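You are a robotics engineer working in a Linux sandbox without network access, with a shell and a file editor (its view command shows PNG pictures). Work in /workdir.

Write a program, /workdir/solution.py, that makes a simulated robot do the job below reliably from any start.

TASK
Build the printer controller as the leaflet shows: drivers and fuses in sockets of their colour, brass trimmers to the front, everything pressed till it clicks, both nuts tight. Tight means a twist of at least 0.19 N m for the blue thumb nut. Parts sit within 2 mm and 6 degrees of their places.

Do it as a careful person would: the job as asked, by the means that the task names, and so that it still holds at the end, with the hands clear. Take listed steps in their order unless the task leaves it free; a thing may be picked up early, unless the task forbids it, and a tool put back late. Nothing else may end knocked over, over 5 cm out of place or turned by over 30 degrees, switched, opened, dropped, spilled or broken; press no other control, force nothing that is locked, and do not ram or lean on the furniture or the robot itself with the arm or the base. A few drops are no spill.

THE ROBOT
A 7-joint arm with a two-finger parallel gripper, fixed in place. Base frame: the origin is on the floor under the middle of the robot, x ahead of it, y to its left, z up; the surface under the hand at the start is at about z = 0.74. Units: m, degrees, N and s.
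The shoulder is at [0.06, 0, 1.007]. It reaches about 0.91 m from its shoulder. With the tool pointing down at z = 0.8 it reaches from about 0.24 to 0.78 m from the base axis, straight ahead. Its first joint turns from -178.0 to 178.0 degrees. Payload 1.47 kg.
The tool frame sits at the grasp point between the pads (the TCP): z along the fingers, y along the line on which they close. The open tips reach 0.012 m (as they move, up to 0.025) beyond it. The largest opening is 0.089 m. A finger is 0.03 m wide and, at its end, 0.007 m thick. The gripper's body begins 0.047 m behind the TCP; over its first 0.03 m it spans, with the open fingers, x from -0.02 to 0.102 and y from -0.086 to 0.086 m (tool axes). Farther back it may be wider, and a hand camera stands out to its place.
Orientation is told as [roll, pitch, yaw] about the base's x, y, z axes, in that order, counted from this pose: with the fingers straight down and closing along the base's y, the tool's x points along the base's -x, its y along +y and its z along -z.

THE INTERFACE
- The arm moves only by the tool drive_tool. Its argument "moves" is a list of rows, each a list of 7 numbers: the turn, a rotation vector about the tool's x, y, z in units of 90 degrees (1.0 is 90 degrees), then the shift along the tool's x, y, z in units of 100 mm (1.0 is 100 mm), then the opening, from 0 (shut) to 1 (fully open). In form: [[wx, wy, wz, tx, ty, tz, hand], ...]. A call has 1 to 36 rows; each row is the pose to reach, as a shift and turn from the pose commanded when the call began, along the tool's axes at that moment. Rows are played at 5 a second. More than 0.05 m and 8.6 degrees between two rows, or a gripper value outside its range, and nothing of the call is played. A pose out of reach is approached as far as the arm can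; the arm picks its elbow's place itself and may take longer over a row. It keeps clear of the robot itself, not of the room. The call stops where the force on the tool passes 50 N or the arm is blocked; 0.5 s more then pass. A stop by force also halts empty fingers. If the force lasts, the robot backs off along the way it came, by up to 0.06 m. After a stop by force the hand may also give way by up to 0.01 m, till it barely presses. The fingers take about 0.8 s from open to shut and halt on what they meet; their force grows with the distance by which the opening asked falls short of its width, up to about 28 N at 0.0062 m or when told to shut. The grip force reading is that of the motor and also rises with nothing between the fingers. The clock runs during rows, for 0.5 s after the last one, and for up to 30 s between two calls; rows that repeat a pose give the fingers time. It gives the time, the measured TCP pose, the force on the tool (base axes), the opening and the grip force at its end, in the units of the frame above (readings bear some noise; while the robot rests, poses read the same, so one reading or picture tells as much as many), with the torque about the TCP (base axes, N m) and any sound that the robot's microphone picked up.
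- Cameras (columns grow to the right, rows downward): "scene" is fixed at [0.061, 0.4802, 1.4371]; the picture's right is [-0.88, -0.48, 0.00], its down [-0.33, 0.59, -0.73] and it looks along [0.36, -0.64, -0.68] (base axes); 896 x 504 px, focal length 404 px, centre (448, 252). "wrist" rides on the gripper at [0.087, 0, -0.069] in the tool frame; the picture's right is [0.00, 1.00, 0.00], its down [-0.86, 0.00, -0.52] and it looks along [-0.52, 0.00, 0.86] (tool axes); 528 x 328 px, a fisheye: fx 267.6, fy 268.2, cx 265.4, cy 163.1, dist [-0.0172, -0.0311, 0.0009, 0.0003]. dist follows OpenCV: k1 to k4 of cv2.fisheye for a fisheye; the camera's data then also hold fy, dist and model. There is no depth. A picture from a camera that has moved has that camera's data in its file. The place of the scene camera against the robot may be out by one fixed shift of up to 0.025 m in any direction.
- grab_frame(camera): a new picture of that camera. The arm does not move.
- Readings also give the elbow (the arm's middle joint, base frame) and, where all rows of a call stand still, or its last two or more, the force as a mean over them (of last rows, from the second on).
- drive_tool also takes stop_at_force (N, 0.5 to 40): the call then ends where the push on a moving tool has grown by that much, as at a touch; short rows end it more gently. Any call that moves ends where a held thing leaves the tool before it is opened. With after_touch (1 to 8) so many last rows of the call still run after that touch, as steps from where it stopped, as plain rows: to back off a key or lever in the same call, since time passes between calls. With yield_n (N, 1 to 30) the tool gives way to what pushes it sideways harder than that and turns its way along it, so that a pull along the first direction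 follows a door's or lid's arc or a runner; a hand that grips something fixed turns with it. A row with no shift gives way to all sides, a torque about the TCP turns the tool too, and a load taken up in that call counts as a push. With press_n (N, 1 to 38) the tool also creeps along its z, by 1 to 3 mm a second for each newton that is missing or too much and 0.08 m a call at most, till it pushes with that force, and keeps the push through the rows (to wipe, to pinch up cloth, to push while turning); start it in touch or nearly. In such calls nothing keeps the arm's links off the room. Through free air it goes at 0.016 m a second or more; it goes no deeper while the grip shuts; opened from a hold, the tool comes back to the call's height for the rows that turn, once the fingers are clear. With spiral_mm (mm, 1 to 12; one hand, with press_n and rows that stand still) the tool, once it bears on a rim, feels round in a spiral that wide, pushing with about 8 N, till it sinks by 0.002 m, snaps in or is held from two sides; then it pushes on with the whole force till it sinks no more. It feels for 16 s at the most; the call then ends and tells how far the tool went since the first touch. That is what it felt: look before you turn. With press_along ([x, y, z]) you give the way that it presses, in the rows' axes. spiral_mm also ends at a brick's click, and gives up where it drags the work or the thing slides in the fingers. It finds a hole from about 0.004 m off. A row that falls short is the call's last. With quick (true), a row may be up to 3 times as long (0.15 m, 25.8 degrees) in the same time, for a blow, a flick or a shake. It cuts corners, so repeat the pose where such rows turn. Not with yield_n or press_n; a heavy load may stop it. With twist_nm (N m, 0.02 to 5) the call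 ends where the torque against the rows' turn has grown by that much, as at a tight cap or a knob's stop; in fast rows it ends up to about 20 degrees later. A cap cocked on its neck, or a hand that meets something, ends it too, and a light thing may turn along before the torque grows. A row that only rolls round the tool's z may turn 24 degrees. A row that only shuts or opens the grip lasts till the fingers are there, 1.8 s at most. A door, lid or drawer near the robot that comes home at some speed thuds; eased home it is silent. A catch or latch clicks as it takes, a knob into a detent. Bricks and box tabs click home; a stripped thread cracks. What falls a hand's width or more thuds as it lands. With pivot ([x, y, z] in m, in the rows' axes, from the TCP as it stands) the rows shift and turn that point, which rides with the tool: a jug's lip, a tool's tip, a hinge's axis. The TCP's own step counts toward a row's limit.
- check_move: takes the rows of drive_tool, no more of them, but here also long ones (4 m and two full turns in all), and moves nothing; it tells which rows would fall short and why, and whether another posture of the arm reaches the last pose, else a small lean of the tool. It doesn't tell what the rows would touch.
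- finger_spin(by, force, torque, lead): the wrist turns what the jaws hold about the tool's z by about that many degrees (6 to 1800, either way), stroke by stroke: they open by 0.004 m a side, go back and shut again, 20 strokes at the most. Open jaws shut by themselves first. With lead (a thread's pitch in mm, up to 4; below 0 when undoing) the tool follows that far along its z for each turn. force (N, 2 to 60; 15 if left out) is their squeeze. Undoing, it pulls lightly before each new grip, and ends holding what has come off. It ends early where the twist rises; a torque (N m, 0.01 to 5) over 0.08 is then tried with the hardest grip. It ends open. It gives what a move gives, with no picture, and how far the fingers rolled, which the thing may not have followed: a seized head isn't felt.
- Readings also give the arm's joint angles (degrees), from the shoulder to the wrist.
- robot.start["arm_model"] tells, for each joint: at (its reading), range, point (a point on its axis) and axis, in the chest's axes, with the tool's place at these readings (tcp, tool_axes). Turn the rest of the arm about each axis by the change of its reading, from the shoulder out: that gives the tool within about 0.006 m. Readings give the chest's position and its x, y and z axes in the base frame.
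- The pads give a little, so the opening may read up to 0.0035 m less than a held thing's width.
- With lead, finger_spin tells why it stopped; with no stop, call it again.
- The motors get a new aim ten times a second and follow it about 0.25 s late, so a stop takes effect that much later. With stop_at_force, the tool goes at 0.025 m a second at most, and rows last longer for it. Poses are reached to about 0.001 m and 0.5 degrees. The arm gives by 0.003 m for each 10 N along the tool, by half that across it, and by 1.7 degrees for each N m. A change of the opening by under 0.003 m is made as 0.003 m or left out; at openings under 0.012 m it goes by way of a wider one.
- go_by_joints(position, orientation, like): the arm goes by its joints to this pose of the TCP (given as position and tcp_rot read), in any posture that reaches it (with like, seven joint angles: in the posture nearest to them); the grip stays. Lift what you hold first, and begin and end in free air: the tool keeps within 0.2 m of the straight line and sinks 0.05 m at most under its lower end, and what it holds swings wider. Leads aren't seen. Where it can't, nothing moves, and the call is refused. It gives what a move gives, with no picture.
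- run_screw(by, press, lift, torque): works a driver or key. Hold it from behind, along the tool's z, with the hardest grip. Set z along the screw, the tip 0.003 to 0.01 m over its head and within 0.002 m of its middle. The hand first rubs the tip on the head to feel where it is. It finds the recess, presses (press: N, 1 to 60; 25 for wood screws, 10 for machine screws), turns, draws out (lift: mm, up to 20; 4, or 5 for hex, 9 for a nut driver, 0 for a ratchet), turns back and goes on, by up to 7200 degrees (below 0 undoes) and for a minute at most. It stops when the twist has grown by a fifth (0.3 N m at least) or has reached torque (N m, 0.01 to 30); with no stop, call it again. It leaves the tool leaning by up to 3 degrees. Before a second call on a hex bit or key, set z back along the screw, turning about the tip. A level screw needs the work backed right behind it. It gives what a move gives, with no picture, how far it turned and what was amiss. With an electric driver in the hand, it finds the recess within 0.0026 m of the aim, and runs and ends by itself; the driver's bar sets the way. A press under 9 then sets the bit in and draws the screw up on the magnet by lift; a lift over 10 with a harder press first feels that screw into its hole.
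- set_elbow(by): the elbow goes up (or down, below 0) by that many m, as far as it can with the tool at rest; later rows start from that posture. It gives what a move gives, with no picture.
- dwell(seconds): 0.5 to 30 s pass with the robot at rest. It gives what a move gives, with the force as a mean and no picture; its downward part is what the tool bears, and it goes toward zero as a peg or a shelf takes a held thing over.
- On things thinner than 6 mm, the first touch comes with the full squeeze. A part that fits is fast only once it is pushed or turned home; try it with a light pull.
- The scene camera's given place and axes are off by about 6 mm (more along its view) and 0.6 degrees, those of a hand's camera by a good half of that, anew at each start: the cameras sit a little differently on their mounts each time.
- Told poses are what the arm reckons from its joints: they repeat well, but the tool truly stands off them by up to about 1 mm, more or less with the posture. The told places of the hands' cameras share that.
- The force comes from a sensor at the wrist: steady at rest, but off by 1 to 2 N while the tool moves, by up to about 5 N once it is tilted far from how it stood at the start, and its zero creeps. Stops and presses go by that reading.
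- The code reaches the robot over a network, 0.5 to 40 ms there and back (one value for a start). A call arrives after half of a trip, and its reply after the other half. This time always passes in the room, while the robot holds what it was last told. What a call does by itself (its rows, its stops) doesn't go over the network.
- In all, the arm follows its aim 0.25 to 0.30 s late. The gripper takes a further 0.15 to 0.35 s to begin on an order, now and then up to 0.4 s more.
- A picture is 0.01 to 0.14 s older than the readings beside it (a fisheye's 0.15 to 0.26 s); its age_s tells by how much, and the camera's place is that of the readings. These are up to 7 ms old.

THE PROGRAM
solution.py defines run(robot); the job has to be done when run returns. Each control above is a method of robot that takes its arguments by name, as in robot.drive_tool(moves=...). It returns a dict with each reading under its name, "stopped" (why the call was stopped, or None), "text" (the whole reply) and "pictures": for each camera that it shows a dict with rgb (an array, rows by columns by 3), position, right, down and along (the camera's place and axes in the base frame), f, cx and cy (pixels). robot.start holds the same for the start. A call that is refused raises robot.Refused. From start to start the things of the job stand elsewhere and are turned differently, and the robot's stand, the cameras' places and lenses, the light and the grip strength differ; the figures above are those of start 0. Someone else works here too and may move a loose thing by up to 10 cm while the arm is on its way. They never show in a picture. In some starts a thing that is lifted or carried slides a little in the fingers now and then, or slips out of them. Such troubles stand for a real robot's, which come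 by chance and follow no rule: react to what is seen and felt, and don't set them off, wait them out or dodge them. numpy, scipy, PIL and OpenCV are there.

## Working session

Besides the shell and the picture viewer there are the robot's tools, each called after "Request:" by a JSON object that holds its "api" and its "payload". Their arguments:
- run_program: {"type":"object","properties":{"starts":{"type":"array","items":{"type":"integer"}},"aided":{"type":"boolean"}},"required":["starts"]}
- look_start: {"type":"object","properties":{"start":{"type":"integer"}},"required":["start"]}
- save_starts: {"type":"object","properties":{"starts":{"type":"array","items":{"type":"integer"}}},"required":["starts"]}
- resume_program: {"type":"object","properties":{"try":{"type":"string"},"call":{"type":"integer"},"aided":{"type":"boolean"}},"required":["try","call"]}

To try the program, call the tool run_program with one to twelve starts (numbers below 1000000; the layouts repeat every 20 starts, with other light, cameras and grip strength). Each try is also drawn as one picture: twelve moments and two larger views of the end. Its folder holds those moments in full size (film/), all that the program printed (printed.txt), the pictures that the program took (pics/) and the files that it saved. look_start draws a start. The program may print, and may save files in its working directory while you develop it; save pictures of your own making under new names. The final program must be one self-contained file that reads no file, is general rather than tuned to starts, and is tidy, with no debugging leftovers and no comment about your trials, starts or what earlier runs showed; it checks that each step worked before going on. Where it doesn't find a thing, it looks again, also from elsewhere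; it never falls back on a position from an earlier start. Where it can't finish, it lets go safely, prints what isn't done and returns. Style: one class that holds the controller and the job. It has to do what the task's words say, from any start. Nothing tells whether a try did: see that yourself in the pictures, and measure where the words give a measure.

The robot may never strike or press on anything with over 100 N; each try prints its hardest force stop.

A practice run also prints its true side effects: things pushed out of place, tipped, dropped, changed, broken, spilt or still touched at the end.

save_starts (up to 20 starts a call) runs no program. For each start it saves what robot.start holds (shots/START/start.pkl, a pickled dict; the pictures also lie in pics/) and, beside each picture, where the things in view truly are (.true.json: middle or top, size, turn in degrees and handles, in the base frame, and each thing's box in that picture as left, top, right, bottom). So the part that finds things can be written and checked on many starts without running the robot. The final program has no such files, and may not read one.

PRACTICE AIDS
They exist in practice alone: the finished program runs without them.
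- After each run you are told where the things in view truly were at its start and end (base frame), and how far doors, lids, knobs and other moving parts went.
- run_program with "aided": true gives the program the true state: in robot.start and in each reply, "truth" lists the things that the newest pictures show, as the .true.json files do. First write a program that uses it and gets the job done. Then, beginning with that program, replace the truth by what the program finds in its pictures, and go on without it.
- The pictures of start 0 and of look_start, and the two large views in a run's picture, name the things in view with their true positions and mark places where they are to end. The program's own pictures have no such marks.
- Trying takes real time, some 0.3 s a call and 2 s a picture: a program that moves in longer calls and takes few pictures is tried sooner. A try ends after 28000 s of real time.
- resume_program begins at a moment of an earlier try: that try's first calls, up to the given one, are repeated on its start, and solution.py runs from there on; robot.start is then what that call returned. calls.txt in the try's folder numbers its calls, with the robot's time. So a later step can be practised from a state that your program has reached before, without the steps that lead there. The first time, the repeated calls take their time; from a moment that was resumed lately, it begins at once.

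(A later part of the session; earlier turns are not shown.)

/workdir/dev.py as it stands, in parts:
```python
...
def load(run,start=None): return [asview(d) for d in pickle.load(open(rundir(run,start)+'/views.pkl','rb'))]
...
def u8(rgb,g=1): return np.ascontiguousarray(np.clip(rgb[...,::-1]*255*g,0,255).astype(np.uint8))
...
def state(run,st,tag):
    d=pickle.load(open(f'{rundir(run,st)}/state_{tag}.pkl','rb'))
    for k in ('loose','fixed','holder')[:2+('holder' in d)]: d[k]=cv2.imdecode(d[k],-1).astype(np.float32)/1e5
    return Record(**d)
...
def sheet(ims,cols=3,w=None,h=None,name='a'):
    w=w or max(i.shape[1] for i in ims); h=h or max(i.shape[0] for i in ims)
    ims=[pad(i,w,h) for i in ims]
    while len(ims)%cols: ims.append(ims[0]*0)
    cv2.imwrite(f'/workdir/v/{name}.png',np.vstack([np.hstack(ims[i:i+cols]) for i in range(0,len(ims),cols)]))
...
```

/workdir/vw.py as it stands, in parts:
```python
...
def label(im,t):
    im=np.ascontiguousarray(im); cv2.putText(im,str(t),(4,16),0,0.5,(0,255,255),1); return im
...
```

```bash
cd /workdir && ./nt 035 89 5 220 | head -150
```

```text
==== checkpoint 5 call 907 real 1009 sim 787
ranked blue driver 1.02 [432.6 114.6]
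inspect blue driver [432.0 113.9 739.9 -0.5 -1.2 -63.0] 0.83 0.89 True
grip blue driver [-0.0 -0.0 30.9 180.0 0.0 0.0] cost 777 777 w 20.3 gap 30.3 share 0.39 skew 0 -15 direct
hover [432.0 114.3 740.0 -0.0 -0.0 -63.1] 0.77 'off' [0. 0.1]
short 0.0
truth in hand [-0.6 0.1 0.4] tilt 0 yaw 0
in hand 0.83 4.58 [-0.4 0. -0.2] [-0.1 1.8 0.2] gap 0.0
in hand 0.71 3.94 [0.2 -0. -0.5] [-0. -6.6 0. ] gap 0.0
INJECTED drop blue driver at [68.3 26. 38.7]
TROUBLE blue driver it slipped out of the fingers
stray blue driver [46. 78. 7.] 0.97
inspect blue driver [473.4 370.3 751.5 -175.8 -0.9 -8.2] 0.68 0.88 True
 truth [0.5 -0.5 0.2] -8.0 175
 truth stray [[48.5 73.9 6. ] 37 175] found [47.8 73.9 5.8]
grip blue driver [0.0 -0.0 -14.4 0.0 0.0 -90.0] cost 300 0 w 15.2 gap 25.2 share 0.92 skew 0 -20 
hover [473.7 371.9 751.7 -180.0 -0.0 -8.5] 0.44 'off' [0.1 1.3]
short 0.7
put down [467.1 113.1 751.7 -180.0 -0.0 -30.0] cost 6777 touch -0.4
inspect blue driver [466.9 111.6 751.4 -175.9 -1.9 -30.3] 0.71 0.91 True
 truth [-0.3 0.2 0.2] -30.0 175
grip blue driver [0.0 -0.0 -14.4 -0.0 0.0 180.0] cost 3000 0 w 20.3 gap 30.3 share 0.83 skew 0 -15 
hover [467.2 111.9 751.7 -180.0 -0.0 -32.1] 0.61 'off' [-0.1 0.1]
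short -0.3
put down [403.3 86.5 751.7 -180.0 -0.0 -135.0] cost 9201 touch -0.1
inspect blue driver [402.6 87.0 751.5 -174.6 -0.7 -135.3] 0.77 0.9 True
 truth [0. -0.6 0.2] -135.0 175
grip blue driver [-23.1 -0.0 -14.5 -0.0 60.0 -0.0] cost 509 509 w 20.3 gap 30.3 share 0 skew 0 0 slanted 
hover [402.9 86.5 751.7 -180.0 -0.0 -135.4] 0.64 'off' [-0.1 -0.1]
slant touch -0.7326547853707099
short 0.3
TROUBLE blue driver the grip missed it
ranked blue driver 1.35 [403.3 86.5]
inspect blue driver [426.8 88.1 747.7 -78.0 82.5 151.2] 0.06 0.12 False
 truth NOT FOUND [-423.3 521.6 -739.8] -143.0 175
ranked blue driver 1.15 [403.3 86.5]
inspect blue driver [429.6 87.1 747.1 -29.0 -86.5 64.2] 0.05 0.11 False
 truth NOT FOUND [-423.3 521.6 -739.8] -143.0 175
ranked blue driver 0.95 [403.3 86.5]
inspect blue driver [388.6 100.8 749.6 -89.6 4.5 128.4] 0.06 0.06 False
 truth NOT FOUND [-423.3 521.6 -739.8] -143.0 175
ranked blue driver 0.66 [534.5 393.4]
inspect blue driver [506.6 424.3 750.3 175.3 75.1 129.5] 0.3 0.48 False
 truth NOT FOUND [-554.5 214.6 -739.9] -143.0 175
ranked blue driver 0.63 [483.8 292.0]
inspect blue driver [478.5 264.3 747.4 160.9 -83.7 64.8] 0.17 0.24 False
 truth NOT FOUND [-503.8 316. -739.9] -143.0 175
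ranked blue driver 0.63 [208.1 460.7]
inspect blue driver [207.2 463.2 744.2 -110.1 -85.2 -27.2] 0.47 0.45 False
 truth NOT FOUND [-223. 150.2 -741.6] -143.0 175
ranked blue driver 0.61 [592.2 411.0]
inspect blue driver [594.3 422.2 743.5 22.1 -84.7 20.7] 0.39 0.39 False
 truth NOT FOUND [-612.2 197. -739.9] -143.0 175
ranked blue driver 0.85 [513.2 601.6]
inspect blue driver [484.3 608.7 748.5 -20.4 -72.5 40.0] 0.25 0.33 False
 truth NOT FOUND [-530.3 11.4 -741.6] -143.0 175
ranked blue driver 0.85 [480.3 635.1]
inspect blue driver [471.6 613.6 746.4 86.3 3.2 164.5] 0.34 0.5 True
 truth NOT FOUND [-497.4 -22. -744.1] -143.0 175
ranked blue driver 0.72 [498.2 640.8]
inspect blue driver [480.7 620.2 749.3 -71.0 -80.8 111.2] 0.51 0.48 True
 truth NOT FOUND [-513.1 -29.8 -741.6] -143.0 175
ranked blue driver 0.7 [579.9 467.1]
inspect blue driver [565.3 472.6 739.4 -0.2 0.5 -157.1] 0.12 0.27 False
 truth NOT FOUND [-605. 137.9 -744.1] -143.0 175
ranked blue driver 0.69 [542.9 544.0]
inspect blue driver [552.0 538.5 739.7 -0.1 -0.5 38.3] 0.2 0.17 False
 truth NOT FOUND [-557.9 66.9 -744.1] -143.0 175
ranked blue driver 0.69 [326.7 435.7]
inspect blue driver [336.2 434.9 752.9 -179.3 -4.1 -133.7] 0.26 0.35 True
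 truth NOT FOUND [-351.8 175.3 -741.6] -143.0 175
ranked blue driver 0.69 [300.5 390.2]
inspect blue driver [296.9 394.4 750.3 -84.3 -0.5 -48.8] 0.18 0.37 True
 truth NOT FOUND [-323.4 212.8 -744.1] -143.0 175
ranked blue driver 0.69 [433.7 323.5]
inspect blue driver [417.8 339.4 750.8 169.5 -80.5 -33.8] 0.27 0.36 False
 truth NOT FOUND [-458.7 287.5 -744.1] -143.0 175
TROUBLE blue driver it was not found
stray blue driver [-96. 50. 7.] 0.04
 truth stray [] found False
ranked blue driver 0.81 [694.5 413.4]
inspect blue driver [675.8 398.9 749.8 162.3 80.4 28.4] 0.36 0.37 False
 truth NOT FOUND [-709.4 197.5 -741.6] -143.0 175
ranked blue driver 0.65 [679.4 403.0]
inspect blue driver [691.7 410.8 748.6 -7.0 64.6 -136.9] 0.36 0.09 False
 truth NOT FOUND [-702.3 200. -744.1] -143.0 175
ranked blue driver 0.63 [599.9 478.3]
inspect blue driver [623.2 487.4 755.7 101.9 4.0 89.3] 0.26 0.16 False
 truth NOT FOUND [-625. 126.8 -744.1] -143.0 175
ranked blue driver 0.61 [694.5 413.4]
inspect blue driver [691.2 412.5 750.6 -19.1 -85.4 66.8] 0.33 0.28 False
 truth NOT FOUND [-709.4 197.5 -741.6] -143.0 175
ranked blue driver 0.72 [463.4 633.0]
inspect blue driver [451.7 644.0 743.4 22.3 -86.2 18.5] 0.28 0.31 False
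 truth NOT FOUND [-480.5 -19.9 -744.1] -143.0 175
ranked blue driver 0.7 [563.2 552.9]
inspect blue driver [579.2 555.2 735.1 0.2 -0.4 154.3] 0.27 0.16 False
 truth NOT FOUND [-578.1 58.1 -744.1] -143.0 175
ranked blue driver 0.7 [456.7 305.5]
inspect blue driver [478.3 316.5 747.1 -150.5 87.2 73.7] 0.42 0.41 False
 truth NOT FOUND [-473.7 297.5 -744.1] -143.0 175
ranked blue driver 0.67 [422.0 365.6]
inspect blue driver [434.0 358.9 749.4 -156.6 85.6 68.4] 0.26 0.33 True
 truth NOT FOUND [-439.1 247.5 -741.6] -143.0 175
ranked blue driver 0.67 [587.8 173.2]
inspect blue driver [571.7 198.6 738.1 -0.7 1.2 -175.6] 0.11 0.2 False
 truth NOT FOUND [-602.7 431.9 -741.6] -143.0 175
ranked blue driver 0.65 [448.9 666.5]
inspect blue driver [440.4 684.3 737.3 0.4 -0.1 38.0] 0.33 0.26 False
 truth NOT FOUND [-463.8 -55.5 -744.1] -143.0 175
ranked blue driver 0.65 [600.9 478.2]
inspect blue driver [624.9 487.6 752.7 -99.6 -4.3 -91.9] 0.24 0.24 False
 truth NOT FOUND [-626. 126.9 -744.1] -143.0 175
ranked blue driver 0.64 [301.9 410.6]
inspect blue driver [313.1 375.3 745.8 -137.3 -87.3 5.1] 0.26 0.32 False
 truth NOT FOUND [-324.8 202.4 -741.6] -143.0 175
TROUBLE blue driver it was not found
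stray blue driver [-84. 66. 7.] 0.02
 truth stray [] found False
ranked blue driver 0.65 [691.5 337.3]
inspect blue driver [703.6 335.5 749.8 -100.1 -1.1 157.2] 0.15 0.18 False
 truth NOT FOUND [-711.5 270.7 -739.9] -143.0 175
ranked blue driver 0.63 [339.7 251.1]
inspect blue driver [352.6 253.8 748.3 -107.1 -1.3 92.6] 0.27 0.15 False
 truth NOT FOUND [-359.7 362.7 -741.6] -143.0 175
ranked blue driver 0.62 [195.6 279.6]
inspect blue driver [202.8 270.2 748.9 -91.6 -87.0 -158.9] 0.17 0.22 False
 truth NOT FOUND [-215.6 328.4 -739.9] -143.0 175
ranked blue driver 0.59 [631.8 295.3]
ranked blue driver 0.84 [614.0 487.2]
inspect blue driver [640.1 491.8 746.2 22.0 79.7 -112.5] 0.26 0.18 False
 truth NOT FOUND [-639. 117.9 -744.1] -143.0 175
ranked blue driver 0.7 [501.8 645.8]
inspect blue driver [494.6 626.8 751.3 66.4 4.1 -54.0] 0.4 0.45 False
 truth NOT FOUND [-521.8 -31.9 -744.1] -143.0 175
ranked blue driver 0.68 [551.8 193.2]
inspect blue driver [568.1 184.2 739.9 0.1 -0.2 -139.2] 0.21 0.31 True
 truth NOT FOUND [-576.9 417.8 -744.1] -143.0 175
ranked blue driver 0.64 [614.0 487.2]
inspect blue driver [623.6 483.4 750.1 97.6 7.7 95.8] 0.14 0.19 False
 truth NOT FOUND [-639. 117.9 -744.1] -143.0 175
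ranked blue driver 0.63 [556.9 368.1]
inspect blue driver [536.2 377.9 740.3 0.0 -0.1 -110.6] 0.2 0.3 True
 truth NOT FOUND [-571.8 236.9 -741.6] -143.0 175
ranked blue driver 0.63 [398.7 291.2]
inspect blue driver [397.0 314.9 753.3 179.8 -0.7 44.5] 0.23 0.2 False
 truth NOT FOUND [-421.6 311.7 -741.6] -143.0 175
ranked blue driver 0.6 [363.0 327.5]
inspect blue driver [395.5 309.7 750.3 177.1 -1.3 44.5] 0.24 0.18 True
 truth NOT FOUND [-388. 277.6 -744.1] -143.0 175
```

```bash
cd /workdir && grep -n "grip missed" runs/035_start89/log.txt | head; n=$(grep -n "grip missed" runs/035_start89/log.txt | head -1 | cut -d: -f1); sed -n "$((n-22)),$((n+6))p" runs/035_start89/log.txt | cut -c1-260
```

```text
717:# TROUBLE blue driver the grip missed it
1035 _dropping_play<set_gap 3 402.7 85.9 765.8 [0.3, -0.1, -134.8] F [0.9, 0.2, 0.4] g 29.5 q7 -31
1036 _dropping_play<follow 4 402.7 85.8 796.2 [0.3, -0.1, -134.8] F [1.1, 0.3, 0.6] g 29.5 q7 -29
1039 _dropping_play<follow 4 392.7 68.8 818.7 [-0.2, 0.1, -120.3] F [1.1, 0.7, 0.4] g 88.7 q7 -46
1041 picture 134 close_views<inspect<_logged_inspect
1044 _dropping_play<follow 22 402.5 102.3 876.1 [-0.1, 0.1, 108.6] F [0.9, 0.4, 0.6] g 88.7 q7 85
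1045 _dropping_play<follow 5 403.1 107.2 819.1 [-0.1, 0.2, 89.9] F [0.8, 0.6, 0.5] g 88.7 q7 106
1047 picture 135 close_views<inspect<_logged_inspect
# inspect blue driver ([402.6, 87.0, 751.5, -174.6, -0.7, -135.3], (0.77), 0.9, True)
#   truth  [ 0.  -0.6  0.2] -135.0 175
# grip blue driver [-23.1, -0.0, -14.5, -0.0, 60.0, -0.0] cost 509 509 w 20.3 gap 30.3 share 0 skew 0 0 slanted 
1050 _dropping_play<follow 14 419.3 103.4 789.8 [0.3, 59.9, 45.4] F [1.4, 1.1, -1.1] g 29.5 q7 170
1052 picture 136 look_again<take<fetch
# hover ([402.9, 86.5, 751.7, -180.0, -0.0, -135.4], (0.64), 'off', ([-0.1, -0.1]))
1053 _dropping_play<follow 1 419.3 102.1 790.0 [-0.2, 60.2, 44.4] F [1.5, 1.3, -1.3] g 29.5 q7 170
1055 _dropping_play<follow 1 419.6 103.2 789.9 [-0.2, 60.2, 44.5] F [1.5, 1.0, -1.2] g 29.5 q7 171
1057 _dropping_play<creep 9 5 420.0 102.5 769.4 [0.3, 59.8, 44.9] F [1.7, 1.3, -1.0] g 29.5 q7 171
1058 _dropping_play<creep 10 3 419.8 102.6 765.5 [0.3, 59.8, 44.9] F [1.2, 1.3, -0.3] g 29.5 q7 171 stopped in row 10: TOUCH
# slant touch -0.7326547853707099
1060 _dropping_play<follow 1 419.1 102.6 765.3 [0.3, 59.8, 44.9] F [1.6, 1.3, -0.5] g 30.1 q7 171
1062 _dropping_play<follow 1 419.4 102.6 766.4 [-0.3, 60.2, 44.4] F [1.8, 1.2, -1.1] g 29.5 q7 171
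# short 0.3
1065 _dropping_play<set_gap 3 419.7 102.5 766.5 [-0.3, 60.2, 44.4] F [1.2, 1.1, -1.0] g 0.0 q7 171 stopped in row 3: the held thing left the tool; the commanded pose is now the measured one
# TROUBLE blue driver the grip missed it
1066 rest<recover dwell 0.8 419.7 102.6 766.5 [-0.3, 60.2, 44.4] F [1.4, 1.3, -0.9] g 0.0 q7 171 heard: thud, thud
1067 _dropping_play<set_gap 3 419.7 102.5 766.5 [-0.3, 60.2, 44.4] F [1.4, 1.1, -1.1] g 0.0 q7 171
1068 _dropping_play<follow 4 420.2 102.9 796.8 [-0.3, 60.1, 44.4] F [1.8, 1.2, -0.9] g 0.0 q7 170
# ranked blue driver 1.35 [403.3, 86.5]
1071 _dropping_play<follow 14 403.7 107.1 818.8 [0.1, -0.2, 90.1] F [0.9, 0.4, 0.6] g 88.7 q7 105
1073 picture 137 close_views<inspect<_logged_inspect
```

```bash
cd /workdir && ./nt 035 89 6 200 | grep -v "^ranked\|NOT FOUND" | head -120
```

```text
==== checkpoint 6 call 2025 real 3267 sim 1634
inspect heat sink [333.1 252.7 739.9 0.5 -0.4 3.8] 0.77 0.8 True
grip heat sink [0.0 -0.0 28.3 180.0 0.0 0.0] cost 0 0 w 13.0 gap 23.0 share 0.67 skew 0 -13 direct
hover [332.9 252.3 740.0 0.0 -0.0 4.1] 0.9 'off' [-0.1 -0.3]
short 0.9
truth in hand [0.3 0.1 -1.6] tilt 0 yaw 0
in hand 0.61 2.96 [-0.2 0.2 -0.1] [0. 2.2 -0.1] gap 0.0
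in hand 0.57 2.77 [0. 0. -2.9] [0. -0.2 -0.1] gap 0.0
INJECTED drop heat sink at [-68.3 31. 46.3]
TROUBLE heat sink it slipped out of the fingers
stray heat sink [-68. 46. 7.] 0.9
inspect heat sink [372.3 433.3 739.9 0.2 -0.1 134.3] 0.81 0.64 True
 truth stray [[-4.7 -60.6 6. ] 157 0 [-68. 45.9 6. ] -180 0] found [-68. 46.4 5.8]
grip heat sink [-8.5 -8.5 28.3 -180.0 0.0 -135.0] cost 1667 1367 w 18.4 gap 23.4 share 0.67 skew 45 0 
hover [372.0 433.5 740.0 0.0 0.0 134.5] 0.91 'off' [-0.4 0.1]
short 5.6
TROUBLE heat sink a finger met something
stray heat sink [-68. 46. 7.] 0.9
inspect heat sink [372.5 433.0 740.0 0.1 1.7 134.5] 0.82 0.65 True
 truth stray [[-4.7 -60.6 6. ] 157 0 [-68. 45.9 6. ] -180 0] found [-68. 46.3 5.8]
grip heat sink [-0.0 5.3 28.7 -180.0 -12.0 -90.0] cost 2039 1739 w 13.0 gap 18.0 share 0.58 skew 0 -13 
hover [372.9 434.2 740.0 0.0 0.0 135.0] 0.8 'off' [0.7 0.9]
short 5.9
TROUBLE heat sink a finger met something
stray heat sink [-66. 46. 7.] 0.87
inspect heat sink [372.3 433.0 739.8 0.1 0.9 134.6] 0.74 0.67 True
 truth stray [[-4.7 -60.6 6. ] 157 0 [-68. 45.9 6. ] -180 0] found [-68. 46.1 5.8]
grip heat sink [-0.0 2.3 30.0 180.0 -24.0 -90.0] cost 2437 2137 w 13.0 gap 18.0 share 0.58 skew 0 -13 
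shoves 18
shove [-43.9 52.7 25.8 180.0 0.0 -164.8] [-24.1 -6.6 0. ] 1923
shoved [-24.1 -6.2 0.1]
TROUBLE heat sink it had to be pushed into the open
stray heat sink [-88. 50. 7.] 0.87
inspect heat sink [352.1 441.5 739.9 0.1 -0.4 150.2] 0.77 0.37 True
 truth stray [[-4.7 -60.6 6. ] 157 0 [-87.8 37.3 6. ] -164 0] found [-88. 37.9 5.8]
grip heat sink [-2.1 -7.7 28.3 -180.0 0.0 -105.0] cost 2042 1742 w 15.9 gap 25.9 share 0.67 skew 15 9 
hover [352.2 441.0 740.0 0.0 -0.0 149.6] 0.76 'off' [-0.1 -0.5]
short 7.5
TROUBLE heat sink a finger met something
stray heat sink [-88. 50. 7.] 0.93
inspect heat sink [352.3 441.4 739.8 0.0 0.5 150.2] 0.78 0.39 True
 truth stray [[-4.7 -60.6 6. ] 157 0 [-87.8 37.3 6. ] -164 0] found [-88. 37.9 5.7]
grip heat sink [-2.1 -7.7 28.3 -180.0 0.0 -105.0] cost 2804 2504 w 15.9 gap 20.9 share 0.67 skew 15 9 
hover [352.1 441.1 739.9 -0.0 0.0 150.2] 0.7 'off' [-0.1 -0.4]
short 7.7
TROUBLE heat sink a finger met something
stray heat sink [-88. 52. 7.] 0.95
inspect heat sink [352.2 441.4 740.0 -0.0 0.2 150.2] 0.74 0.38 True
 truth stray [[-4.7 -60.6 6. ] 157 0 [-87.8 37.3 6. ] -164 0] found [-88. 37.7 5.8]
grip heat sink [-0.0 -17.3 28.6 -180.0 12.0 -90.0] cost 4053 3753 w 13.0 gap 23.0 share 0.26 skew 0 -13 
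shoves 0
hover [352.1 441.3 740.0 0.0 0.0 150.6] 0.83 'off' [-0. -0.1]
short 9.6
TROUBLE heat sink a finger met something
stray heat sink [-90. 52. 7.] 0.94
inspect heat sink [349.6 434.6 746.6 90.3 -0.0 151.2] 0.36 0.15 True
tumbled [-86.7 53.0 6.3 69.2 -66.5 -109.9] 0.23 0.36 False
 truth stray [[-4.7 -60.6 6. ] 157 0 [-87.8 37.3 6. ] -164 0] found False
inspect heat sink [349.4 436.5 745.4 -58.1 -83.3 -63.2] 0.13 0.46 True
inspect heat sink [209.4 470.0 745.4 168.8 -81.1 -122.5] 0.28 0.43 True
inspect heat sink [468.2 312.2 745.9 32.5 -83.6 8.7] 0.3 0.27 False
inspect heat sink [248.2 480.7 752.0 -176.2 1.7 46.2] 0.11 0.17 True
inspect heat sink [341.4 313.2 739.9 -0.4 -0.5 111.0] 0.79 0.79 True
grip heat sink [0.0 0.0 28.3 180.0 0.0 0.0] cost 0 0 w 13.0 gap 23.0 share 0.67 skew 0 -13 direct
shoves 264
shove [-0.3 -44.5 25.8 180.0 0.0 -14.8] [-11.5 -43.5 0. ] 117
TROUBLE heat sink it had to be pushed into the open
stray heat sink [-90. 50. 7.] 0.95
inspect heat sink [352.1 441.3 739.8 0.1 0.3 150.3] 0.74 0.37 True
 truth stray [[-4.7 -60.6 6. ] 157 0 [-87.8 37.3 6. ] -164 0] found [-88. 37.7 5.7]
grip heat sink [-2.1 -7.7 28.3 180.0 0.0 -105.0] cost 4334 4034 w 15.9 gap 25.9 share 0.67 skew 15 9 
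shoves 0
hover [352.2 441.1 739.9 -0.0 0.0 150.1] 0.8 'off' [0. -0.3]
short 7.8
TROUBLE heat sink a finger met something
stray heat sink [-104. 58. 7.] 0.96
inspect heat sink [350.9 458.6 743.4 -55.6 -79.8 -119.8] 0.16 0.35 False
tumbled [-94.6 60.4 10.0 147.6 14.1 -41.9] 0.19 0.29 False
 truth stray [[-4.7 -60.6 6. ] 157 0 [-87.8 37.3 6. ] -164 0] found False
inspect heat sink [210.3 492.0 746.5 176.7 -88.9 -41.7] 0.18 0.32 True
inspect heat sink [341.7 313.2 740.1 -0.2 -0.2 111.2] 0.81 0.81 True
grip heat sink [-0.0 0.0 28.3 180.0 0.0 0.0] cost 41 41 w 13.0 gap 23.0 share 0.67 skew 0 -13 direct
hover [341.3 312.9 740.0 -0.0 -0.0 111.4] 0.9 'off' [-0.4 -0.3]
short -0.5
truth in hand [0.8 -0.1 0.6] tilt 1 yaw 0
in hand 0.67 2.38 [-0. 0.1 -0. ] [-0. 1. -0.] gap 0.0
in hand 0.55 1.97 [0.1 -0.1 -1.2] [0. -0.8 -0. ] gap 0.0
touched [0. 0.2 1.2] seat yaw in tool 0
offered [0. -0.2 1. ]
pressed [-0.2 0.2 0. ] True
==== checkpoint 7 call 2931 real 4200 sim 2089
inspect heat sink [201.8 267.8 739.8 -0.4 -1.2 111.4] 0.81 0.74 True
grip heat sink [0.0 -0.0 28.3 -180.0 0.0 -90.0] cost 0 0 w 13.0 gap 23.0 share 0.67 skew 0 -13 direct
hover [201.8 267.3 740.0 -0.0 -0.0 111.5] 0.8 'off' [0. -0.3]
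short 0.2
truth in hand [0.4 -0.3 0.1] tilt 1 yaw -180
in hand 0.67 2.93 [-0.7 0.1 -0.1] [-0. -0.1 0.1] gap -0.6
in hand 0.69 2.97 [0.1 0.1 -1.4] [-0. 0.4 0.1] gap -0.6
touched [-0.3 -0.1 1.4] seat yaw in tool -90
offered [-0.3 -0.8 1.2]
pressed [-0.2 -0.4 0.2] True
==== checkpoint 8 call 2968 real 4223 sim 2110
inspect heat sink [708.7 412.6 745.7 81.3 -75.6 -117.9] 0.11 0.3 True
inspect heat sink [491.7 630.9 744.2 94.0 -67.2 -144.4] 0.24 0.39 True
inspect heat sink [220.0 470.7 739.8 0.0 -0.0 130.6] 0.15 0.24 True
inspect heat sink [198.6 460.3 742.6 122.9 -83.9 97.6] 0.09 0.38 True
inspect heat sink [352.4 441.5 739.9 -0.5 0.5 150.6] 0.72 0.5 True
grip heat sink [-2.1 -7.7 28.3 -180.0 0.0 -105.0] cost 7014 6714 w 15.9 gap 25.9 share 0.67 skew 15 9 
shoves 0
hover [352.2 441.3 739.9 0.0 0.0 150.0] 0.76 'off' [-0. -0.1]
short 7.9
TROUBLE heat sink a finger met something
inspect heat sink [352.0 441.5 740.1 0.4 -0.6 150.6] 0.78 0.43 True
grip heat sink [-2.1 -7.7 28.3 -180.0 0.0 -105.0] cost 7281 6981 w 15.9 gap 20.9 share 0.67 skew 15 9 
shoves 0
hover [352.1 441.1 740.0 0.0 -0.0 150.0] 0.74 'off' [-0. -0.4]
short 7.9
TROUBLE heat sink a finger met something
inspect heat sink [352.1 441.5 740.0 0.3 -0.7 150.2] 0.76 0.42 True
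grip heat sink [0.0 -17.3 28.6 -180.0 12.0 -90.0] cost 7803 7503 w 13.0 gap 23.0 share 0.26 skew 0 -13 
```

```bash
cd /workdir && cat dev.py | head -80; n=$(grep -n "finger met" runs/035_start89/log.txt | head -1 | cut -d: -f1); sed -n "$((n-12)),$((n+1))p" runs/035_start89/log.txt | cut -c1-260; grep -B3 "finger met" runs/035_start89/log.txt | grep creep | cut -c1-200
```

```text
import os; os.environ["OPENBLAS_NUM_THREADS"]="1"
import pickle,sys,time,json,glob
for _f in sorted(glob.glob('/workdir/src/[a-y]_*.py')): exec(compile(open(_f).read(),_f,'exec'))
np.set_printoptions(precision=2,suppress=True,linewidth=190)
from vw import grid,label
def asview(d):
    v=Record(**d); v.rgb=v.rgb.astype(np.float32)/255; v.hidden=hidden_by_hand(v,2); return v
def rundir(run,start=None): return sorted(glob.glob(f'/workdir/runs/{run}_start{"*" if start is None else start}'))[0]
def load(run,start=None): return [asview(d) for d in pickle.load(open(rundir(run,start)+'/views.pkl','rb'))]
def picview(p,tool,gap,corr=np.eye(4),name=''):
    told=pose(p['position'],Rotation.from_matrix(np.c_[p['right'],p['down'],p['along']]).as_matrix())
    return asview(dict(camera=told@corr,focal=np.array([p['f'],p['fy']]),centre=np.array([p['cx'],p['cy']]),lens=np.r_[p['dist'][::-1],1],size=(528,328),rgb=p['rgb'],softness=0.85,tool=tool,gap=gap,name=name))
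def oldload(run):
    C=pickle.load(open('/workdir/cal3.pkl','rb'))[1]
    return [picview(s['pic'],pose(s['p'],s['R']),s['gap'],C,s['name']) for s in pickle.load(open(rundir(run)+'/shots.pkl','rb')) if 'fy' in s['pic']]
def startview(s):
    st=pickle.load(open(f'/workdir/shots/{s}/start.pkl','rb'))
    return picview(st['pictures']['wrist'],pose(st['position'],Rotation.from_euler('xyz',st['tcp_rot'],degrees=True).as_matrix()@np.diag([-1,1,-1])),st['finger_gap'])
def truth(s): return json.load(open(f'/workdir/shots/{s%20}/pics/000_scene.true.json'))['things']
def u8(rgb,g=1): return np.ascontiguousarray(np.clip(rgb[...,::-1]*255*g,0,255).astype(np.uint8))
def overlay(v,items,window=None,k=4,raw=False,margin=8):
    if window is None: window=window_round(v,apply(items[0][1],items[0][0].points),margin)
    l,t,r,b=window
    im=cv2.resize(v.rgb[t:b,l:r,::-1],None,fx=k,fy=k,interpolation=cv2.INTER_CUBIC)
    im=np.clip(im*235/max(np.percentile(im,99.5),0.25),0,255).astype(np.uint8)
    if not raw:
      for m,T in items:
        f=m.shade[draw(v,m,T,window,k)]
        e=(f!=np.roll(f,1,0))|(f!=np.roll(f,1,1)); im[e]=(0.4*im[e]+0.6*np.array([0,255,255])).astype(np.uint8)
    return np.ascontiguousarray(im[::-1,::-1] if v.lens is not None else im)
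def pad(im,w,h):
    s=min(1,w/im.shape[1],h/im.shape[0]); im=cv2.resize(im,None,fx=s,fy=s,interpolation=cv2.INTER_AREA) if s<1 else im
    o=np.zeros((h,w,3),np.uint8); o[:im.shape[0],:im.shape[1]]=im[:h,:w]; return o
def show(T): return np.round(np.r_[T[:3,3]*1000,Rotation.from_matrix(T[:3,:3]).as_euler('xyz',degrees=True)],1).tolist()
def P(x,y,z,yaw): return shift(x*MM,y*MM,z*MM)@turn(Z,yaw)
def surveyed(run,st):
    base,mount=pickle.load(open(rundir(run,st)+'/cal.pkl','rb'))[:2]
    vs=[v for v in load(run,st) if 'survey' in v.name or 'listcomp' in v.name]
    for v in vs: v.camera=v.tool@mount; v.hidden=hidden_by_hand(v,2)
    return base,vs
PB={p.name.replace(' driver',' stepper driver').replace('heat sink','small heat sink').replace('terminal','green terminal'):p for p in SMALL_PARTS}
def state(run,st,tag):
    d=pickle.load(open(f'{rundir(run,st)}/state_{tag}.pkl','rb'))
    for k in ('loose','fixed','holder')[:2+('holder' in d)]: d[k]=cv2.imdecode(d[k],-1).astype(np.float32)/1e5
    return Record(**d)
ALL={p.name:p for p in [BOARD,COVER,*SMALL_PARTS]}
def R6(x,y,z,a,b,c): return pose(np.array([x,y,z])*MM,Rotation.from_euler('xyz',[a,b,c],degrees=True).as_matrix())
def crop(v,p,items,h=45,k=3,raw=False):
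    u=project(v,p); l,t=int(np.clip(u[0]-h,0,528-2*h)),int(np.clip(u[1]-h,0,328-2*h))
    return overlay(v,items,(l,t,l+2*h,t+2*h),k=k,raw=raw)
def log(*a): print(*[str(x).replace('np.float64','') for x in a])
def sheet(ims,cols=3,w=None,h=None,name='a'):
    w=w or max(i.shape[1] for i in ims); h=h or max(i.shape[0] for i in ims)
    ims=[pad(i,w,h) for i in ims]
    while len(ims)%cols: ims.append(ims[0]*0)
    cv2.imwrite(f'/workdir/v/{name}.png',np.vstack([np.hstack(ims[i:i+cols]) for i in range(0,len(ims),cols)]))
def builder(run,st,tag):
    g={}; os.chdir('/tmp'); exec(open('/workdir/src/z_dev.py').read().replace("def show(","def _show(").replace('def log(','def _log(').replace('np.set_printoptions','dict'),globals()); os.chdir('/workdir')
    return restore(None,rundir(run,st),tag)
def samples(run='030',starts=(61,65,68,72)):
    import re
    for st in starts:
        V=load(run,st); base=state(run,st,0).base
        Ps=[v for v in V if 'portraits' in v.name]; sets=[Ps[i:i+5] for i in range(0,len(Ps),5)]; lines=open(rundir(run,st)+'/log.txt').read().split('==== checkpoint')
        for chunk in lines:
            m=re.search(r'SAMPLE (\d+) (.*?) (\d+) \[',chunk)
            if not m or 'INJECTED' not in chunk: continue
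            i,name,n=int(m[1]),m[2],int(m[3]); k=[s[0].number for s in sets].index(n)
            if st==61 and i>10: continue
            def tr(vs): return {(t['name'],tuple(t['centre'])):t for v in vs for t in v.truth or [] if isinstance(t,dict) and 'centre' in t and name.split()[0] in t['name'] and name.split()[-1] in t['name']}
            old=tr(sets[k-1]); new=[t for key,t in tr(sets[k]).items() if all(np.linalg.norm(np.subtract(key[1],o[1]))>0.003 for o in old)]
            new=min(new,key=lambda t:np.linalg.norm(t['centre']-base[:3,3]),default=None)
            fitted=[j for j in (0,2,4,5,7,16) if j<i and not (st==72 and j==5)]
            yield Record(st=st,step=i,part=ALL[name],before=sets[k-1],after=sets[k],base=base,truth=new,fitted=fitted,at=None if new is None else apply(inv(base),new['centre'])/MM)
def SS(): return [Record(**{**s,'part':ALL[s['part']]}) for s in pickle.load(open('/tmp/S.pkl','rb'))]
2111 _dropping_play<follow 22 371.5 431.8 823.5 [2.6, -11.3, -108.7] F [0.1, -0.1, 0.2] g 88.7 q7 -8
2112 _dropping_play<follow 4 371.9 431.8 823.8 [-0.5, -15.2, -89.7] F [0.2, -0.1, 0.3] g 88.7 q7 -25
2114 picture 325 close_views<inspect<_logged_inspect
# inspect heat sink ([372.3, 433.3, 739.9, 0.2, -0.1, 134.3], (0.81), 0.64, True)
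#   truth stray [(([ -4.7, -60.6,   6. ]), 157, 0), (([-68. ,  45.9,   6. ]), -180, 0)] found [-68.   46.4   5.8]
# grip heat sink [-8.5, -8.5, 28.3, -180.0, 0.0, -135.0] cost 1667 1367 w 18.4 gap 23.4 share 0.67 skew 45 0  
2118 _dropping_play<follow 17 383.8 433.2 791.3 [-0.3, 0.2, 179.4] F [0.1, 0.6, 1.0] g 23.6 q7 52
2120 picture 326 look_again<take<fetch
# hover ([372.0, 433.5, 740.0, 0.0, 0.0, 134.5], (0.91), 'off', ([-0.4,  0.1]))
2121 _dropping_play<follow 1 384.5 433.6 792.0 [0.3, 0.1, 179.5] F [0.5, 0.3, 1.1] g 23.6 q7 52
2123 _dropping_play<creep 12 5 384.3 433.9 773.9 [0.0, -0.4, 179.4] F [0.3, 0.5, 2.3] g 23.6 q7 52 stopped in row 12: TOUCH
# short 5.6
# TROUBLE heat sink a finger met something
2125 _dropping_play<set_gap 3 383.3 434.2 773.8 [0.0, -0.3, 179.4] F [0.6, 1.6, 0.6] g 29.1 q7 52
2123 _dropping_play<creep 12 5 384.3 433.9 773.9 [0.0, -0.4, 179.4] F [0.3, 0.5, 2.3] g 23.6 q7 52 stopped in row 12: TOUCH
2180 _dropping_play<creep 12 5 369.0 430.9 774.6 [0.4, 12.3, -134.4] F [0.6, 0.9, 1.4] g 18.0 q7 0 stopped in row 12: TOUCH
2296 _dropping_play<creep 12 5 357.7 447.6 775.8 [-0.3, 0.3, -135.3] F [-0.1, 0.4, 1.6] g 26.0 q7 8 stopped in row 11: TOUCH
2352 _dropping_play<creep 12 5 358.1 447.8 775.9 [-0.1, 0.1, -134.6] F [0.3, 0.8, 0.9] g 20.8 q7 -2 stopped in row 11: TOUCH
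2406 _dropping_play<creep 12 5 360.3 457.7 778.2 [0.1, -11.6, -119.6] F [-0.3, 0.6, 1.4] g 22.9 q7 -22 stopped in row 11: TOUCH
2707 _dropping_play<creep 12 5 357.9 447.1 776.0 [-0.1, 0.2, -135.0] F [-0.4, 1.0, 2.0] g 26.4 q7 8 stopped in row 12: TOUCH
3178 _dropping_play<creep 12 5 358.1 447.7 776.1 [0.1, 0.0, -134.9] F [-0.8, 0.5, 1.6] g 26.0 q7 21 stopped in row 11: TOUCH
3213 _dropping_play<creep 12 5 358.1 447.0 776.2 [-0.2, 0.1, -135.1] F [-0.5, 0.2, 2.6] g 21.7 q7 20 stopped in row 11: TOUCH
3248 _dropping_play<creep 12 5 360.2 457.1 778.3 [-0.2, -11.8, -118.6] F [-0.5, 0.1, 1.5] g 23.6 q7 5 stopped in row 10: TOUCH
3281 _dropping_play<creep 12 5 361.3 455.8 778.7 [0.1, -11.8, -119.8] F [-0.6, 0.0, 1.3] g 18.3 q7 5 stopped in row 10: TOUCH
3316 _dropping_play<creep 12 5 358.3 447.5 776.0 [0.1, -0.1, -134.8] F [-0.1, 0.7, 1.5] g 26.0 q7 20 stopped in row 11: TOUCH
3352 _dropping_play<creep 12 5 357.7 448.0 775.8 [0.0, 0.1, -135.2] F [0.3, 0.3, 1.4] g 20.8 q7 20 stopped in row 11: TOUCH
3389 _dropping_play<creep 12 5 361.0 457.0 778.4 [0.0, -12.1, -119.6] F [-0.2, 0.0, 1.0] g 22.9 q7 5 stopped in row 10: TOUCH
3421 _dropping_play<creep 12 5 360.4 456.9 778.6 [0.0, -11.9, -119.0] F [0.0, 0.3, 1.0] g 17.7 q7 4 stopped in row 10: TOUCH
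3453 _dropping_play<creep 12 5 357.9 447.3 775.8 [-0.1, 0.2, -134.9] F [0.4, 0.0, 1.7] g 26.4 q7 19 stopped in row 11: TOUCH
3487 _dropping_play<creep 12 5 358.3 447.8 776.2 [-0.2, 0.1, -135.4] F [0.1, 0.3, 1.5] g 20.8 q7 20 stopped in row 11: TOUCH
3522 _dropping_play<creep 12 5 361.3 456.7 778.6 [0.3, -12.1, -118.5] F [-0.1, -0.1, 1.2] g 22.9 q7 4 stopped in row 10: TOUCH
3554 _dropping_play<creep 12 5 361.0 456.7 778.5 [0.1, -11.9, -119.1] F [-0.2, -0.1, 1.0] g 18.0 q7 4 stopped in row 10: TOUCH
```

```bash
cd /workdir && cat > t.py <<'E'
from dev import *
V=load('035',89)
b=state('035',89,6)
sel=[v for v in V if v.number in (322,323,324,325,326)]
sel+= [v for v in V if 'look_again' in v.name and 330<v.number<370][:3]
ims=[]
for v in sel:
    ims.append(cv2.resize(u8(v.rgb,1.3)[::-1,::-1],None,fx=1,fy=1))
sheet(ims,cols=3)
E
python3 t.py
```

```text
(no output)
```

View /workdir/v/a.png

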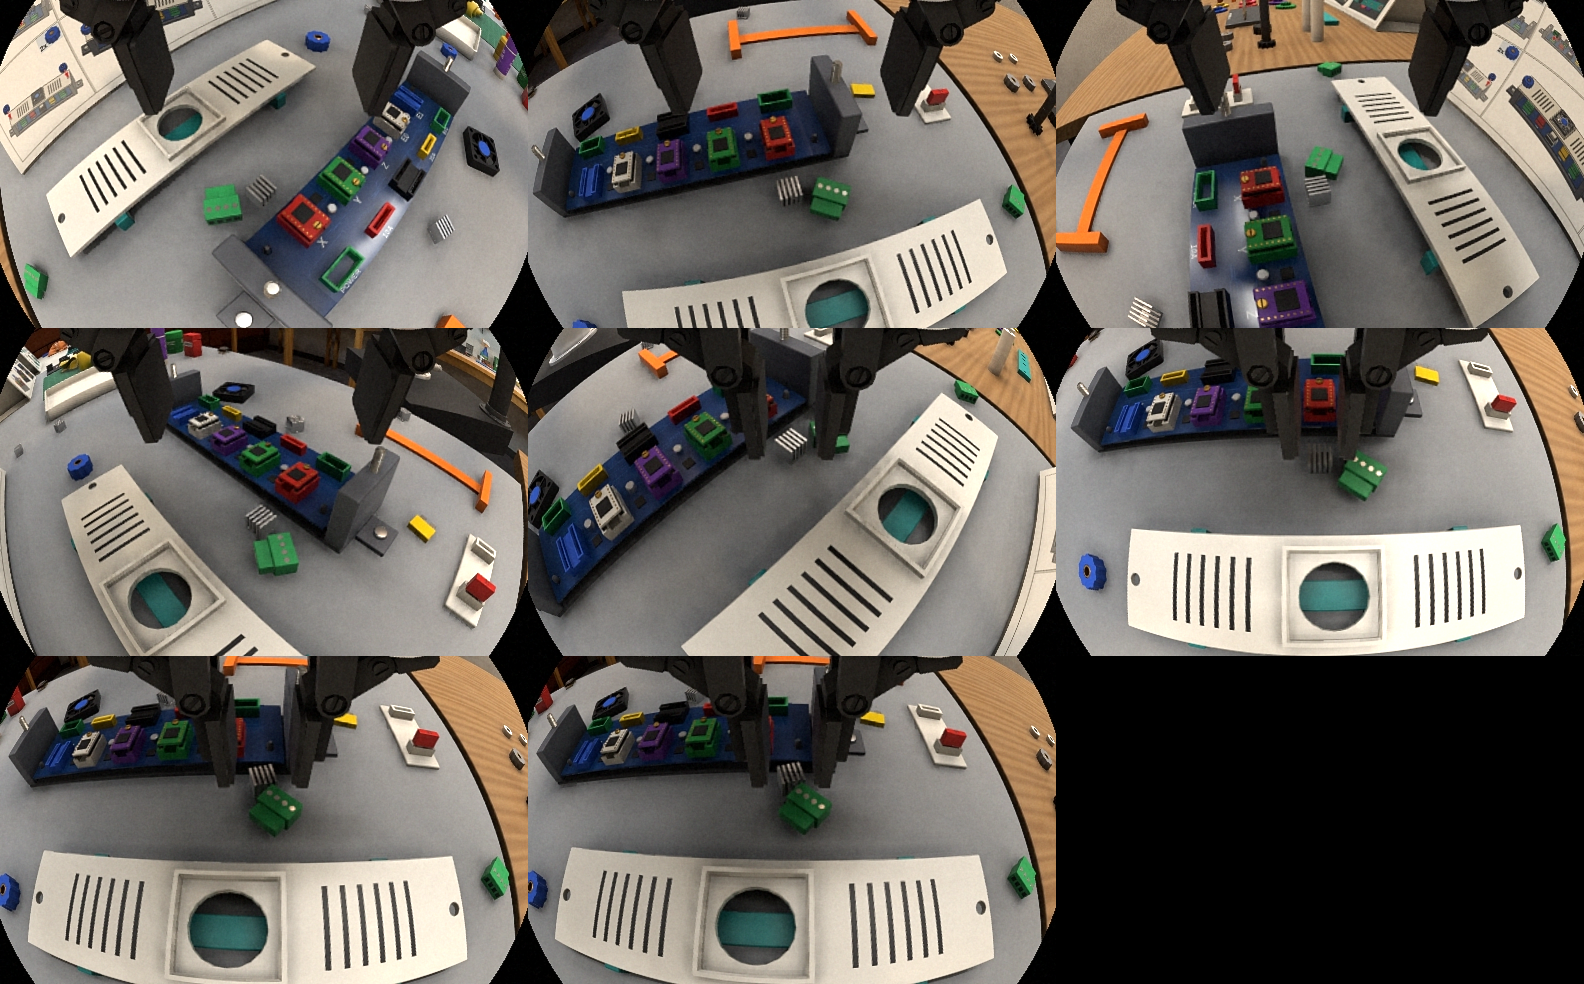

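```bash
cd /workdir && ./nt 035 94 5 200 | grep -v "^ranked\|^in hand\|truth in hand" | head -75
```

```text
==== checkpoint 5 call 1093 real 1187 sim 895
inspect blue driver [317.0 0.7 740.3 -0.1 0.5 -92.1] 0.81 0.9 True
grip blue driver [0.0 0.0 30.9 180.0 0.0 0.0] cost 777 777 w 20.3 gap 30.3 share 0.39 skew 0 -15 direct
hover [316.9 1.0 740.0 -0.0 0.0 -92.0] 0.77 'off' [-0.2 0.4]
short -0.2
INJECTED drop blue driver at [68.4 25.8 39.1]
TROUBLE blue driver it slipped out of the fingers
stray blue driver [66. 78. 7.] 0.96
inspect blue driver [549.7 -41.7 751.3 175.7 -0.6 82.9] 0.66 0.78 True
 truth [0.2 -0.3 0.2] -97.0 175
 truth stray [[67.6 76.6 6. ] -7 175] found [67.3 76.4 5.8]
grip blue driver [0.0 -8.0 -14.4 0.0 0.0 90.0] cost 364 64 w 15.2 gap 25.2 share 0.71 skew 0 -20 
hover [550.2 -41.7 751.7 180.0 -0.0 83.6] 0.43 'off' [0.3 0. ]
short -0.3
put down [358.2 -199.4 751.7 180.0 -0.0 -75.0] cost -722 touch -0.2
inspect blue driver [358.2 -198.1 751.2 -175.5 2.6 105.5] 0.72 0.86 False
 truth NOT FOUND [-0.2 1.4 0.1] 105.0 175
TROUBLE blue driver it did not stay where it was put
inspect blue driver [358.6 -198.1 751.1 -175.3 1.5 105.8] 0.73 0.85 False
 truth NOT FOUND [-0.2 1.4 0.1] 105.0 175
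inspect blue driver [358.6 -198.0 751.6 -175.0 1.5 105.3] 0.72 0.85 False
 truth NOT FOUND [-0.2 1.4 0.1] 105.0 175
inspect blue driver [358.4 -198.0 751.7 -175.8 2.2 105.1] 0.74 0.84 True
 truth [0.4 0.5 0.2] 105.0 175
grip blue driver [-0.0 -0.0 -14.4 0.0 0.0 90.0] cost 300 0 w 15.2 gap 25.2 share 0.92 skew 0 -20 
hover [357.9 -198.4 751.7 -180.0 0.0 105.2] 0.64 'off' [0.3 0. ]
short -0.1
put down [369.9 -145.3 751.7 -180.0 0.0 -75.0] cost -527 touch -0.1
inspect blue driver [369.2 -144.6 751.5 175.2 2.6 105.5] 0.78 0.84 False
 truth NOT FOUND [0.1 0.3 0.2] -75.0 175
TROUBLE blue driver it did not stay where it was put
inspect blue driver [369.2 -144.7 751.2 -175.1 -2.2 -74.6] 0.79 0.86 False
 truth NOT FOUND [0.1 0.3 0.2] -75.0 175
inspect blue driver [369.1 -144.6 751.4 -174.7 -1.9 -74.6] 0.78 0.85 False
 truth NOT FOUND [0.1 0.3 0.2] -75.0 175
inspect blue driver [369.1 -144.7 751.3 174.8 1.6 105.6] 0.79 0.85 False
 truth NOT FOUND [0.1 0.3 0.2] -75.0 175
inspect blue driver [722.0 -97.4 742.9 1.0 -0.1 -171.5] 0.27 0.15 False
 truth NOT FOUND [-343.2 -72.8 -4.1] -75.0 175
inspect blue driver [746.1 -85.1 752.8 -169.3 67.2 -165.3] 0.26 0.38 False
 truth NOT FOUND [-348.4 -78.6 0.1] -75.0 175
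inspect blue driver [746.7 -46.8 737.6 -0.2 -0.1 -173.3] 0.24 0.11 False
 truth NOT FOUND [-343.2 -72.8 -4.1] -75.0 175
inspect blue driver [512.3 -64.5 748.1 15.1 88.0 -164.2] 0.34 0.43 True
 truth NOT FOUND [-128.7 -59.4 0.1] -75.0 175
inspect blue driver [738.6 80.5 747.2 -34.3 -80.2 -144.1] 0.46 0.45 False
 truth NOT FOUND [-358. -233.8 -4.1] -75.0 175
inspect blue driver [760.8 -203.1 741.8 -1.1 1.3 61.1] 0.22 0.08 False
 truth NOT FOUND [-364. 85.2 -1.6] -75.0 175
inspect blue driver [508.0 135.8 753.8 -91.6 1.2 89.6] 0.33 0.34 False
 truth NOT FOUND [-120.3 -267.4 -1.6] -75.0 175
inspect blue driver [489.0 -57.3 747.9 -4.5 84.3 85.5] 0.5 0.28 True
 truth NOT FOUND [-117.6 -93.5 -1.6] -75.0 175
inspect blue driver [485.8 -13.9 742.0 -1.9 -1.8 -89.9] 0.32 0.34 False
 truth NOT FOUND [-131.2 -113.5 -1.6] -75.0 175
inspect blue driver [490.2 -4.5 743.4 2.2 2.3 -89.8] 0.3 0.15 False
 truth NOT FOUND [-131.8 -156.9 -1.6] -75.0 175
inspect blue driver [754.4 68.9 743.6 -0.2 0.5 -82.9] 0.14 0.27 False
 truth NOT FOUND [-358.6 -188.4 -4.1] -75.0 175
inspect blue driver [750.1 64.3 747.8 82.5 -6.2 26.1] 0.2 0.34 False
 truth NOT FOUND [-353.6 -230.2 -4.1] -75.0 175
TROUBLE blue driver it was not found
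stray blue driver [150. -80. 29.] 0.15
 truth stray [] found False
inspect blue driver [493.6 -191.9 747.6 88.0 0.7 150.6] 0.15 0.33 True
 truth NOT FOUND [-129.3 60.3 0.1] -75.0 175
inspect blue driver [431.5 -128.8 749.6 164.8 -86.8 -88.3] 0.34 0.13 False
 truth NOT FOUND [-49.4 -27.1 0.1] -75.0 175
inspect blue driver [450.9 -8.1 752.1 177.1 -6.9 0.8] 0.18 0.09 True
 truth NOT FOUND [-69.9 -143.6 0.1] -75.0 175
inspect blue driver [438.3 97.5 747.8 -130.2 87.8 -130.6] 0.27 0.3 False
 truth NOT FOUND [-83.4 -267.8 -1.6] -75.0 175
inspect blue driver [436.6 111.7 748.2 -117.7 82.4 -123.8] 0.18 0.34 False
 truth NOT FOUND [-74.6 -262.3 -1.6] -75.0 175
inspect blue driver [762.7 -102.5 738.7 0.3 -0.2 -85.1] 0.24 0.24 False
```

```bash
cd /workdir && ./nt 035 90 17 200 | grep -v "^ranked\|^in hand\|truth in hand" | head -60
```

```text
==== checkpoint 17 call 3147 real 3417 sim 2527
inspect fan [416.6 260.0 739.6 0.0 0.4 10.5] 0.79 0.87 True
grip fan [0.0 -4.0 29.2 180.0 0.0 90.0] cost 989 989 w 40.0 gap 45.0 share 0.37 skew 0 -30 direct
hover [417.0 260.2 739.9 0.0 0.0 10.5] 0.67 'off' [0.5 0.2]
short -0.1
INJECTED drop fan at [-0.1 -24.1 68.8]
TROUBLE fan it slipped out of the fingers
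stray fan [28. -80. 69.] 0.04
 truth stray [] found False
inspect fan [201.0 353.2 739.5 -0.1 0.3 54.0] 0.77 0.76 True
grip fan [0.0 4.0 29.2 180.0 0.0 90.0] cost 989 989 w 40.0 gap 45.0 share 0.37 skew 0 -30 direct
hover [200.9 353.2 739.6 0.0 0.0 53.9] 0.76 'off' [-0.1 0.1]
short -0.3
touched [0. -0.1 -0.3] seat yaw in tool 90
offered [0. 0.8 -0.6]
pressed [0. 1.1 -0.8] False
tips touch [0. 0.2 -0.7]
pushed [1.5 2.1 -0.7] False
TROUBLE fan it did not click
stray fan [-4. 4. 47.] 0.8
tumbled [0.2 0.9 57.4 178.9 -0.7 89.8] 0.51 0.67 True
 truth stray [] found [0.3 1. 52.3]
grip fan [0.0 4.1 -18.0 0.0 0.0 90.0] cost 861 561 w 40.0 gap 50.0 share 0.43 skew 0 -30 
hover [281.7 459.2 797.3 178.9 -0.7 44.5] 0.46 'off' [-0.5 0.4]
short 0.3
put down [336.2 182.5 750.6 178.9 -0.7 -105.0] cost -618 touch -1.0
inspect fan [334.9 182.0 739.3 0.2 -0.3 74.8] 0.77 0.76 True
grip fan [0.0 -4.0 29.2 180.0 0.0 90.0] cost 914 914 w 40.0 gap 50.0 share 0.37 skew 0 -30 direct
hover [335.2 181.9 739.7 0.0 -0.0 74.9] 0.72 'off' [0.3 -0.1]
short -0.5
touched [-1. 0. -0.2] seat yaw in tool 90
offered [-1.1 1. -0.4]
pressed [-1.2 1.1 -0.8] False
tips touch [-0.1 -0.1 -0.7]
pushed [1.1 2.4 -0.7] False
TROUBLE fan it did not click
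stray fan [-4. 4. 49.] 0.79
tumbled [0.1 1.0 47.3 -0.1 -0.5 89.9] 0.58 0.77 True
 truth stray [] found [0. 1. 52.3]
tips touch [0.1 -0.1 -0.6]
pushed [0.1 0.7 -0.6] False
TROUBLE fan it did not click
stray fan [-4. 6. 49.] 0.81
tumbled [-0.3 3.3 45.1 0.8 -20.3 89.6] 0.37 0.67 True
 truth stray [] found [-0.3 1.6 49.8]
grip fan [5.0 0.3 29.9 179.2 20.3 -0.3] cost 1200 900 w 40.1 gap 50.1 share 0.37 skew 0 -30 
hover [283.8 461.2 785.1 0.8 -20.3 44.2] 0.37 'off' [0.3 0.3]
short -0.2
put down [284.8 327.0 747.2 0.8 -20.3 59.7] cost -1043 touch -4.4
inspect fan [283.0 324.6 739.6 0.1 -0.5 60.5] 0.82 0.79 True
grip fan [-4.0 0.0 29.2 180.0 0.0 0.0] cost 914 914 w 40.0 gap 50.0 share 0.37 skew 0 -30 direct
hover [283.1 324.6 739.7 0.0 -0.1 60.5] 0.83 'off' [0.1 -0. ]
short -0.7
touched [0.4 0.1 -0.3] seat yaw in tool 0
offered [1. 0.2 -0.4]
pressed [1.6 0.3 -0.5] False
tips touch [0.5 0.1 -0.5]
pushed [1.2 2.3 -0.8] False
TROUBLE fan it did not click
stray fan [-4. 4. 49.] 0.8
```

```bash
cd /workdir && for r in runs/027_start*; do grep -A8 "^# inspect fan" $r/log.txt | head -0; done; for s in 21 25 28 29 32; do ./nt 027 $s 17 200 | grep -m4 "^touched\|^offered\|^pressed\|^grip"; done; cat > t.py <<'E'
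from dev import *
V=load('035',90)
sel=[v for v in V if v.step==17 and ('close_views' in v.name or 'look_again' in v.name)][:12]
ims=[]
for v in sel:
    im=cv2.resize(u8(v.rgb,1.6)[::-1,::-1][60:260,164:364],None,fx=2,fy=2,interpolation=cv2.INTER_CUBIC)
    ims.append(label(np.ascontiguousarray(im),f'{v.number} {v.name[:20]}'))
sheet(ims,cols=4)
E
python3 t.py
```

```text
grip fan [-4.0 -0.0 29.2 180.0 0.0 0.0] cost 1503 w 40.0 gap 45.0 share 0.37 skew 0 -30 direct
touched [0.7 0.3 1.2] seat yaw in tool 0
offered [1.6 0.4 1.3]
pressed [1.5 0.3 -0.8] True
grip fan [-0.0 -4.0 29.2 180.0 0.0 90.0] cost 914 w 40.0 gap 50.0 share 0.37 skew 0 -30 direct
touched [-0.4 0.2 1.2] seat yaw in tool 90
offered [-0.5 1.2 0.9]
pressed [-0.4 1. -0.4] True
grip fan [-0.0 4.0 29.2 180.0 0.0 90.0] cost 914 w 40.0 gap 50.0 share 0.37 skew 0 -30 direct
touched [0.1 0.1 0.9] seat yaw in tool 90
offered [-0.1 0.4 0.7]
pressed [-0.1 0.5 -0.7] True
grip fan [-4.0 0.0 29.2 180.0 0.0 0.0] cost 914 w 40.0 gap 50.0 share 0.37 skew 0 -30 direct
touched [0.4 0.2 1.6] seat yaw in tool 0
offered [1.1 0.2 1.4]
pressed [0.5 0.4 -0. ] True
grip fan [4.0 -0.0 29.2 180.0 0.0 0.0] cost 959 w 40.0 gap 50.0 share 0.37 skew 0 -30 direct
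touched [0.3 0.2 1.4] seat yaw in tool 0
offered [1.4 0.3 1.1]
pressed [1.6 0.2 -1. ] True
```

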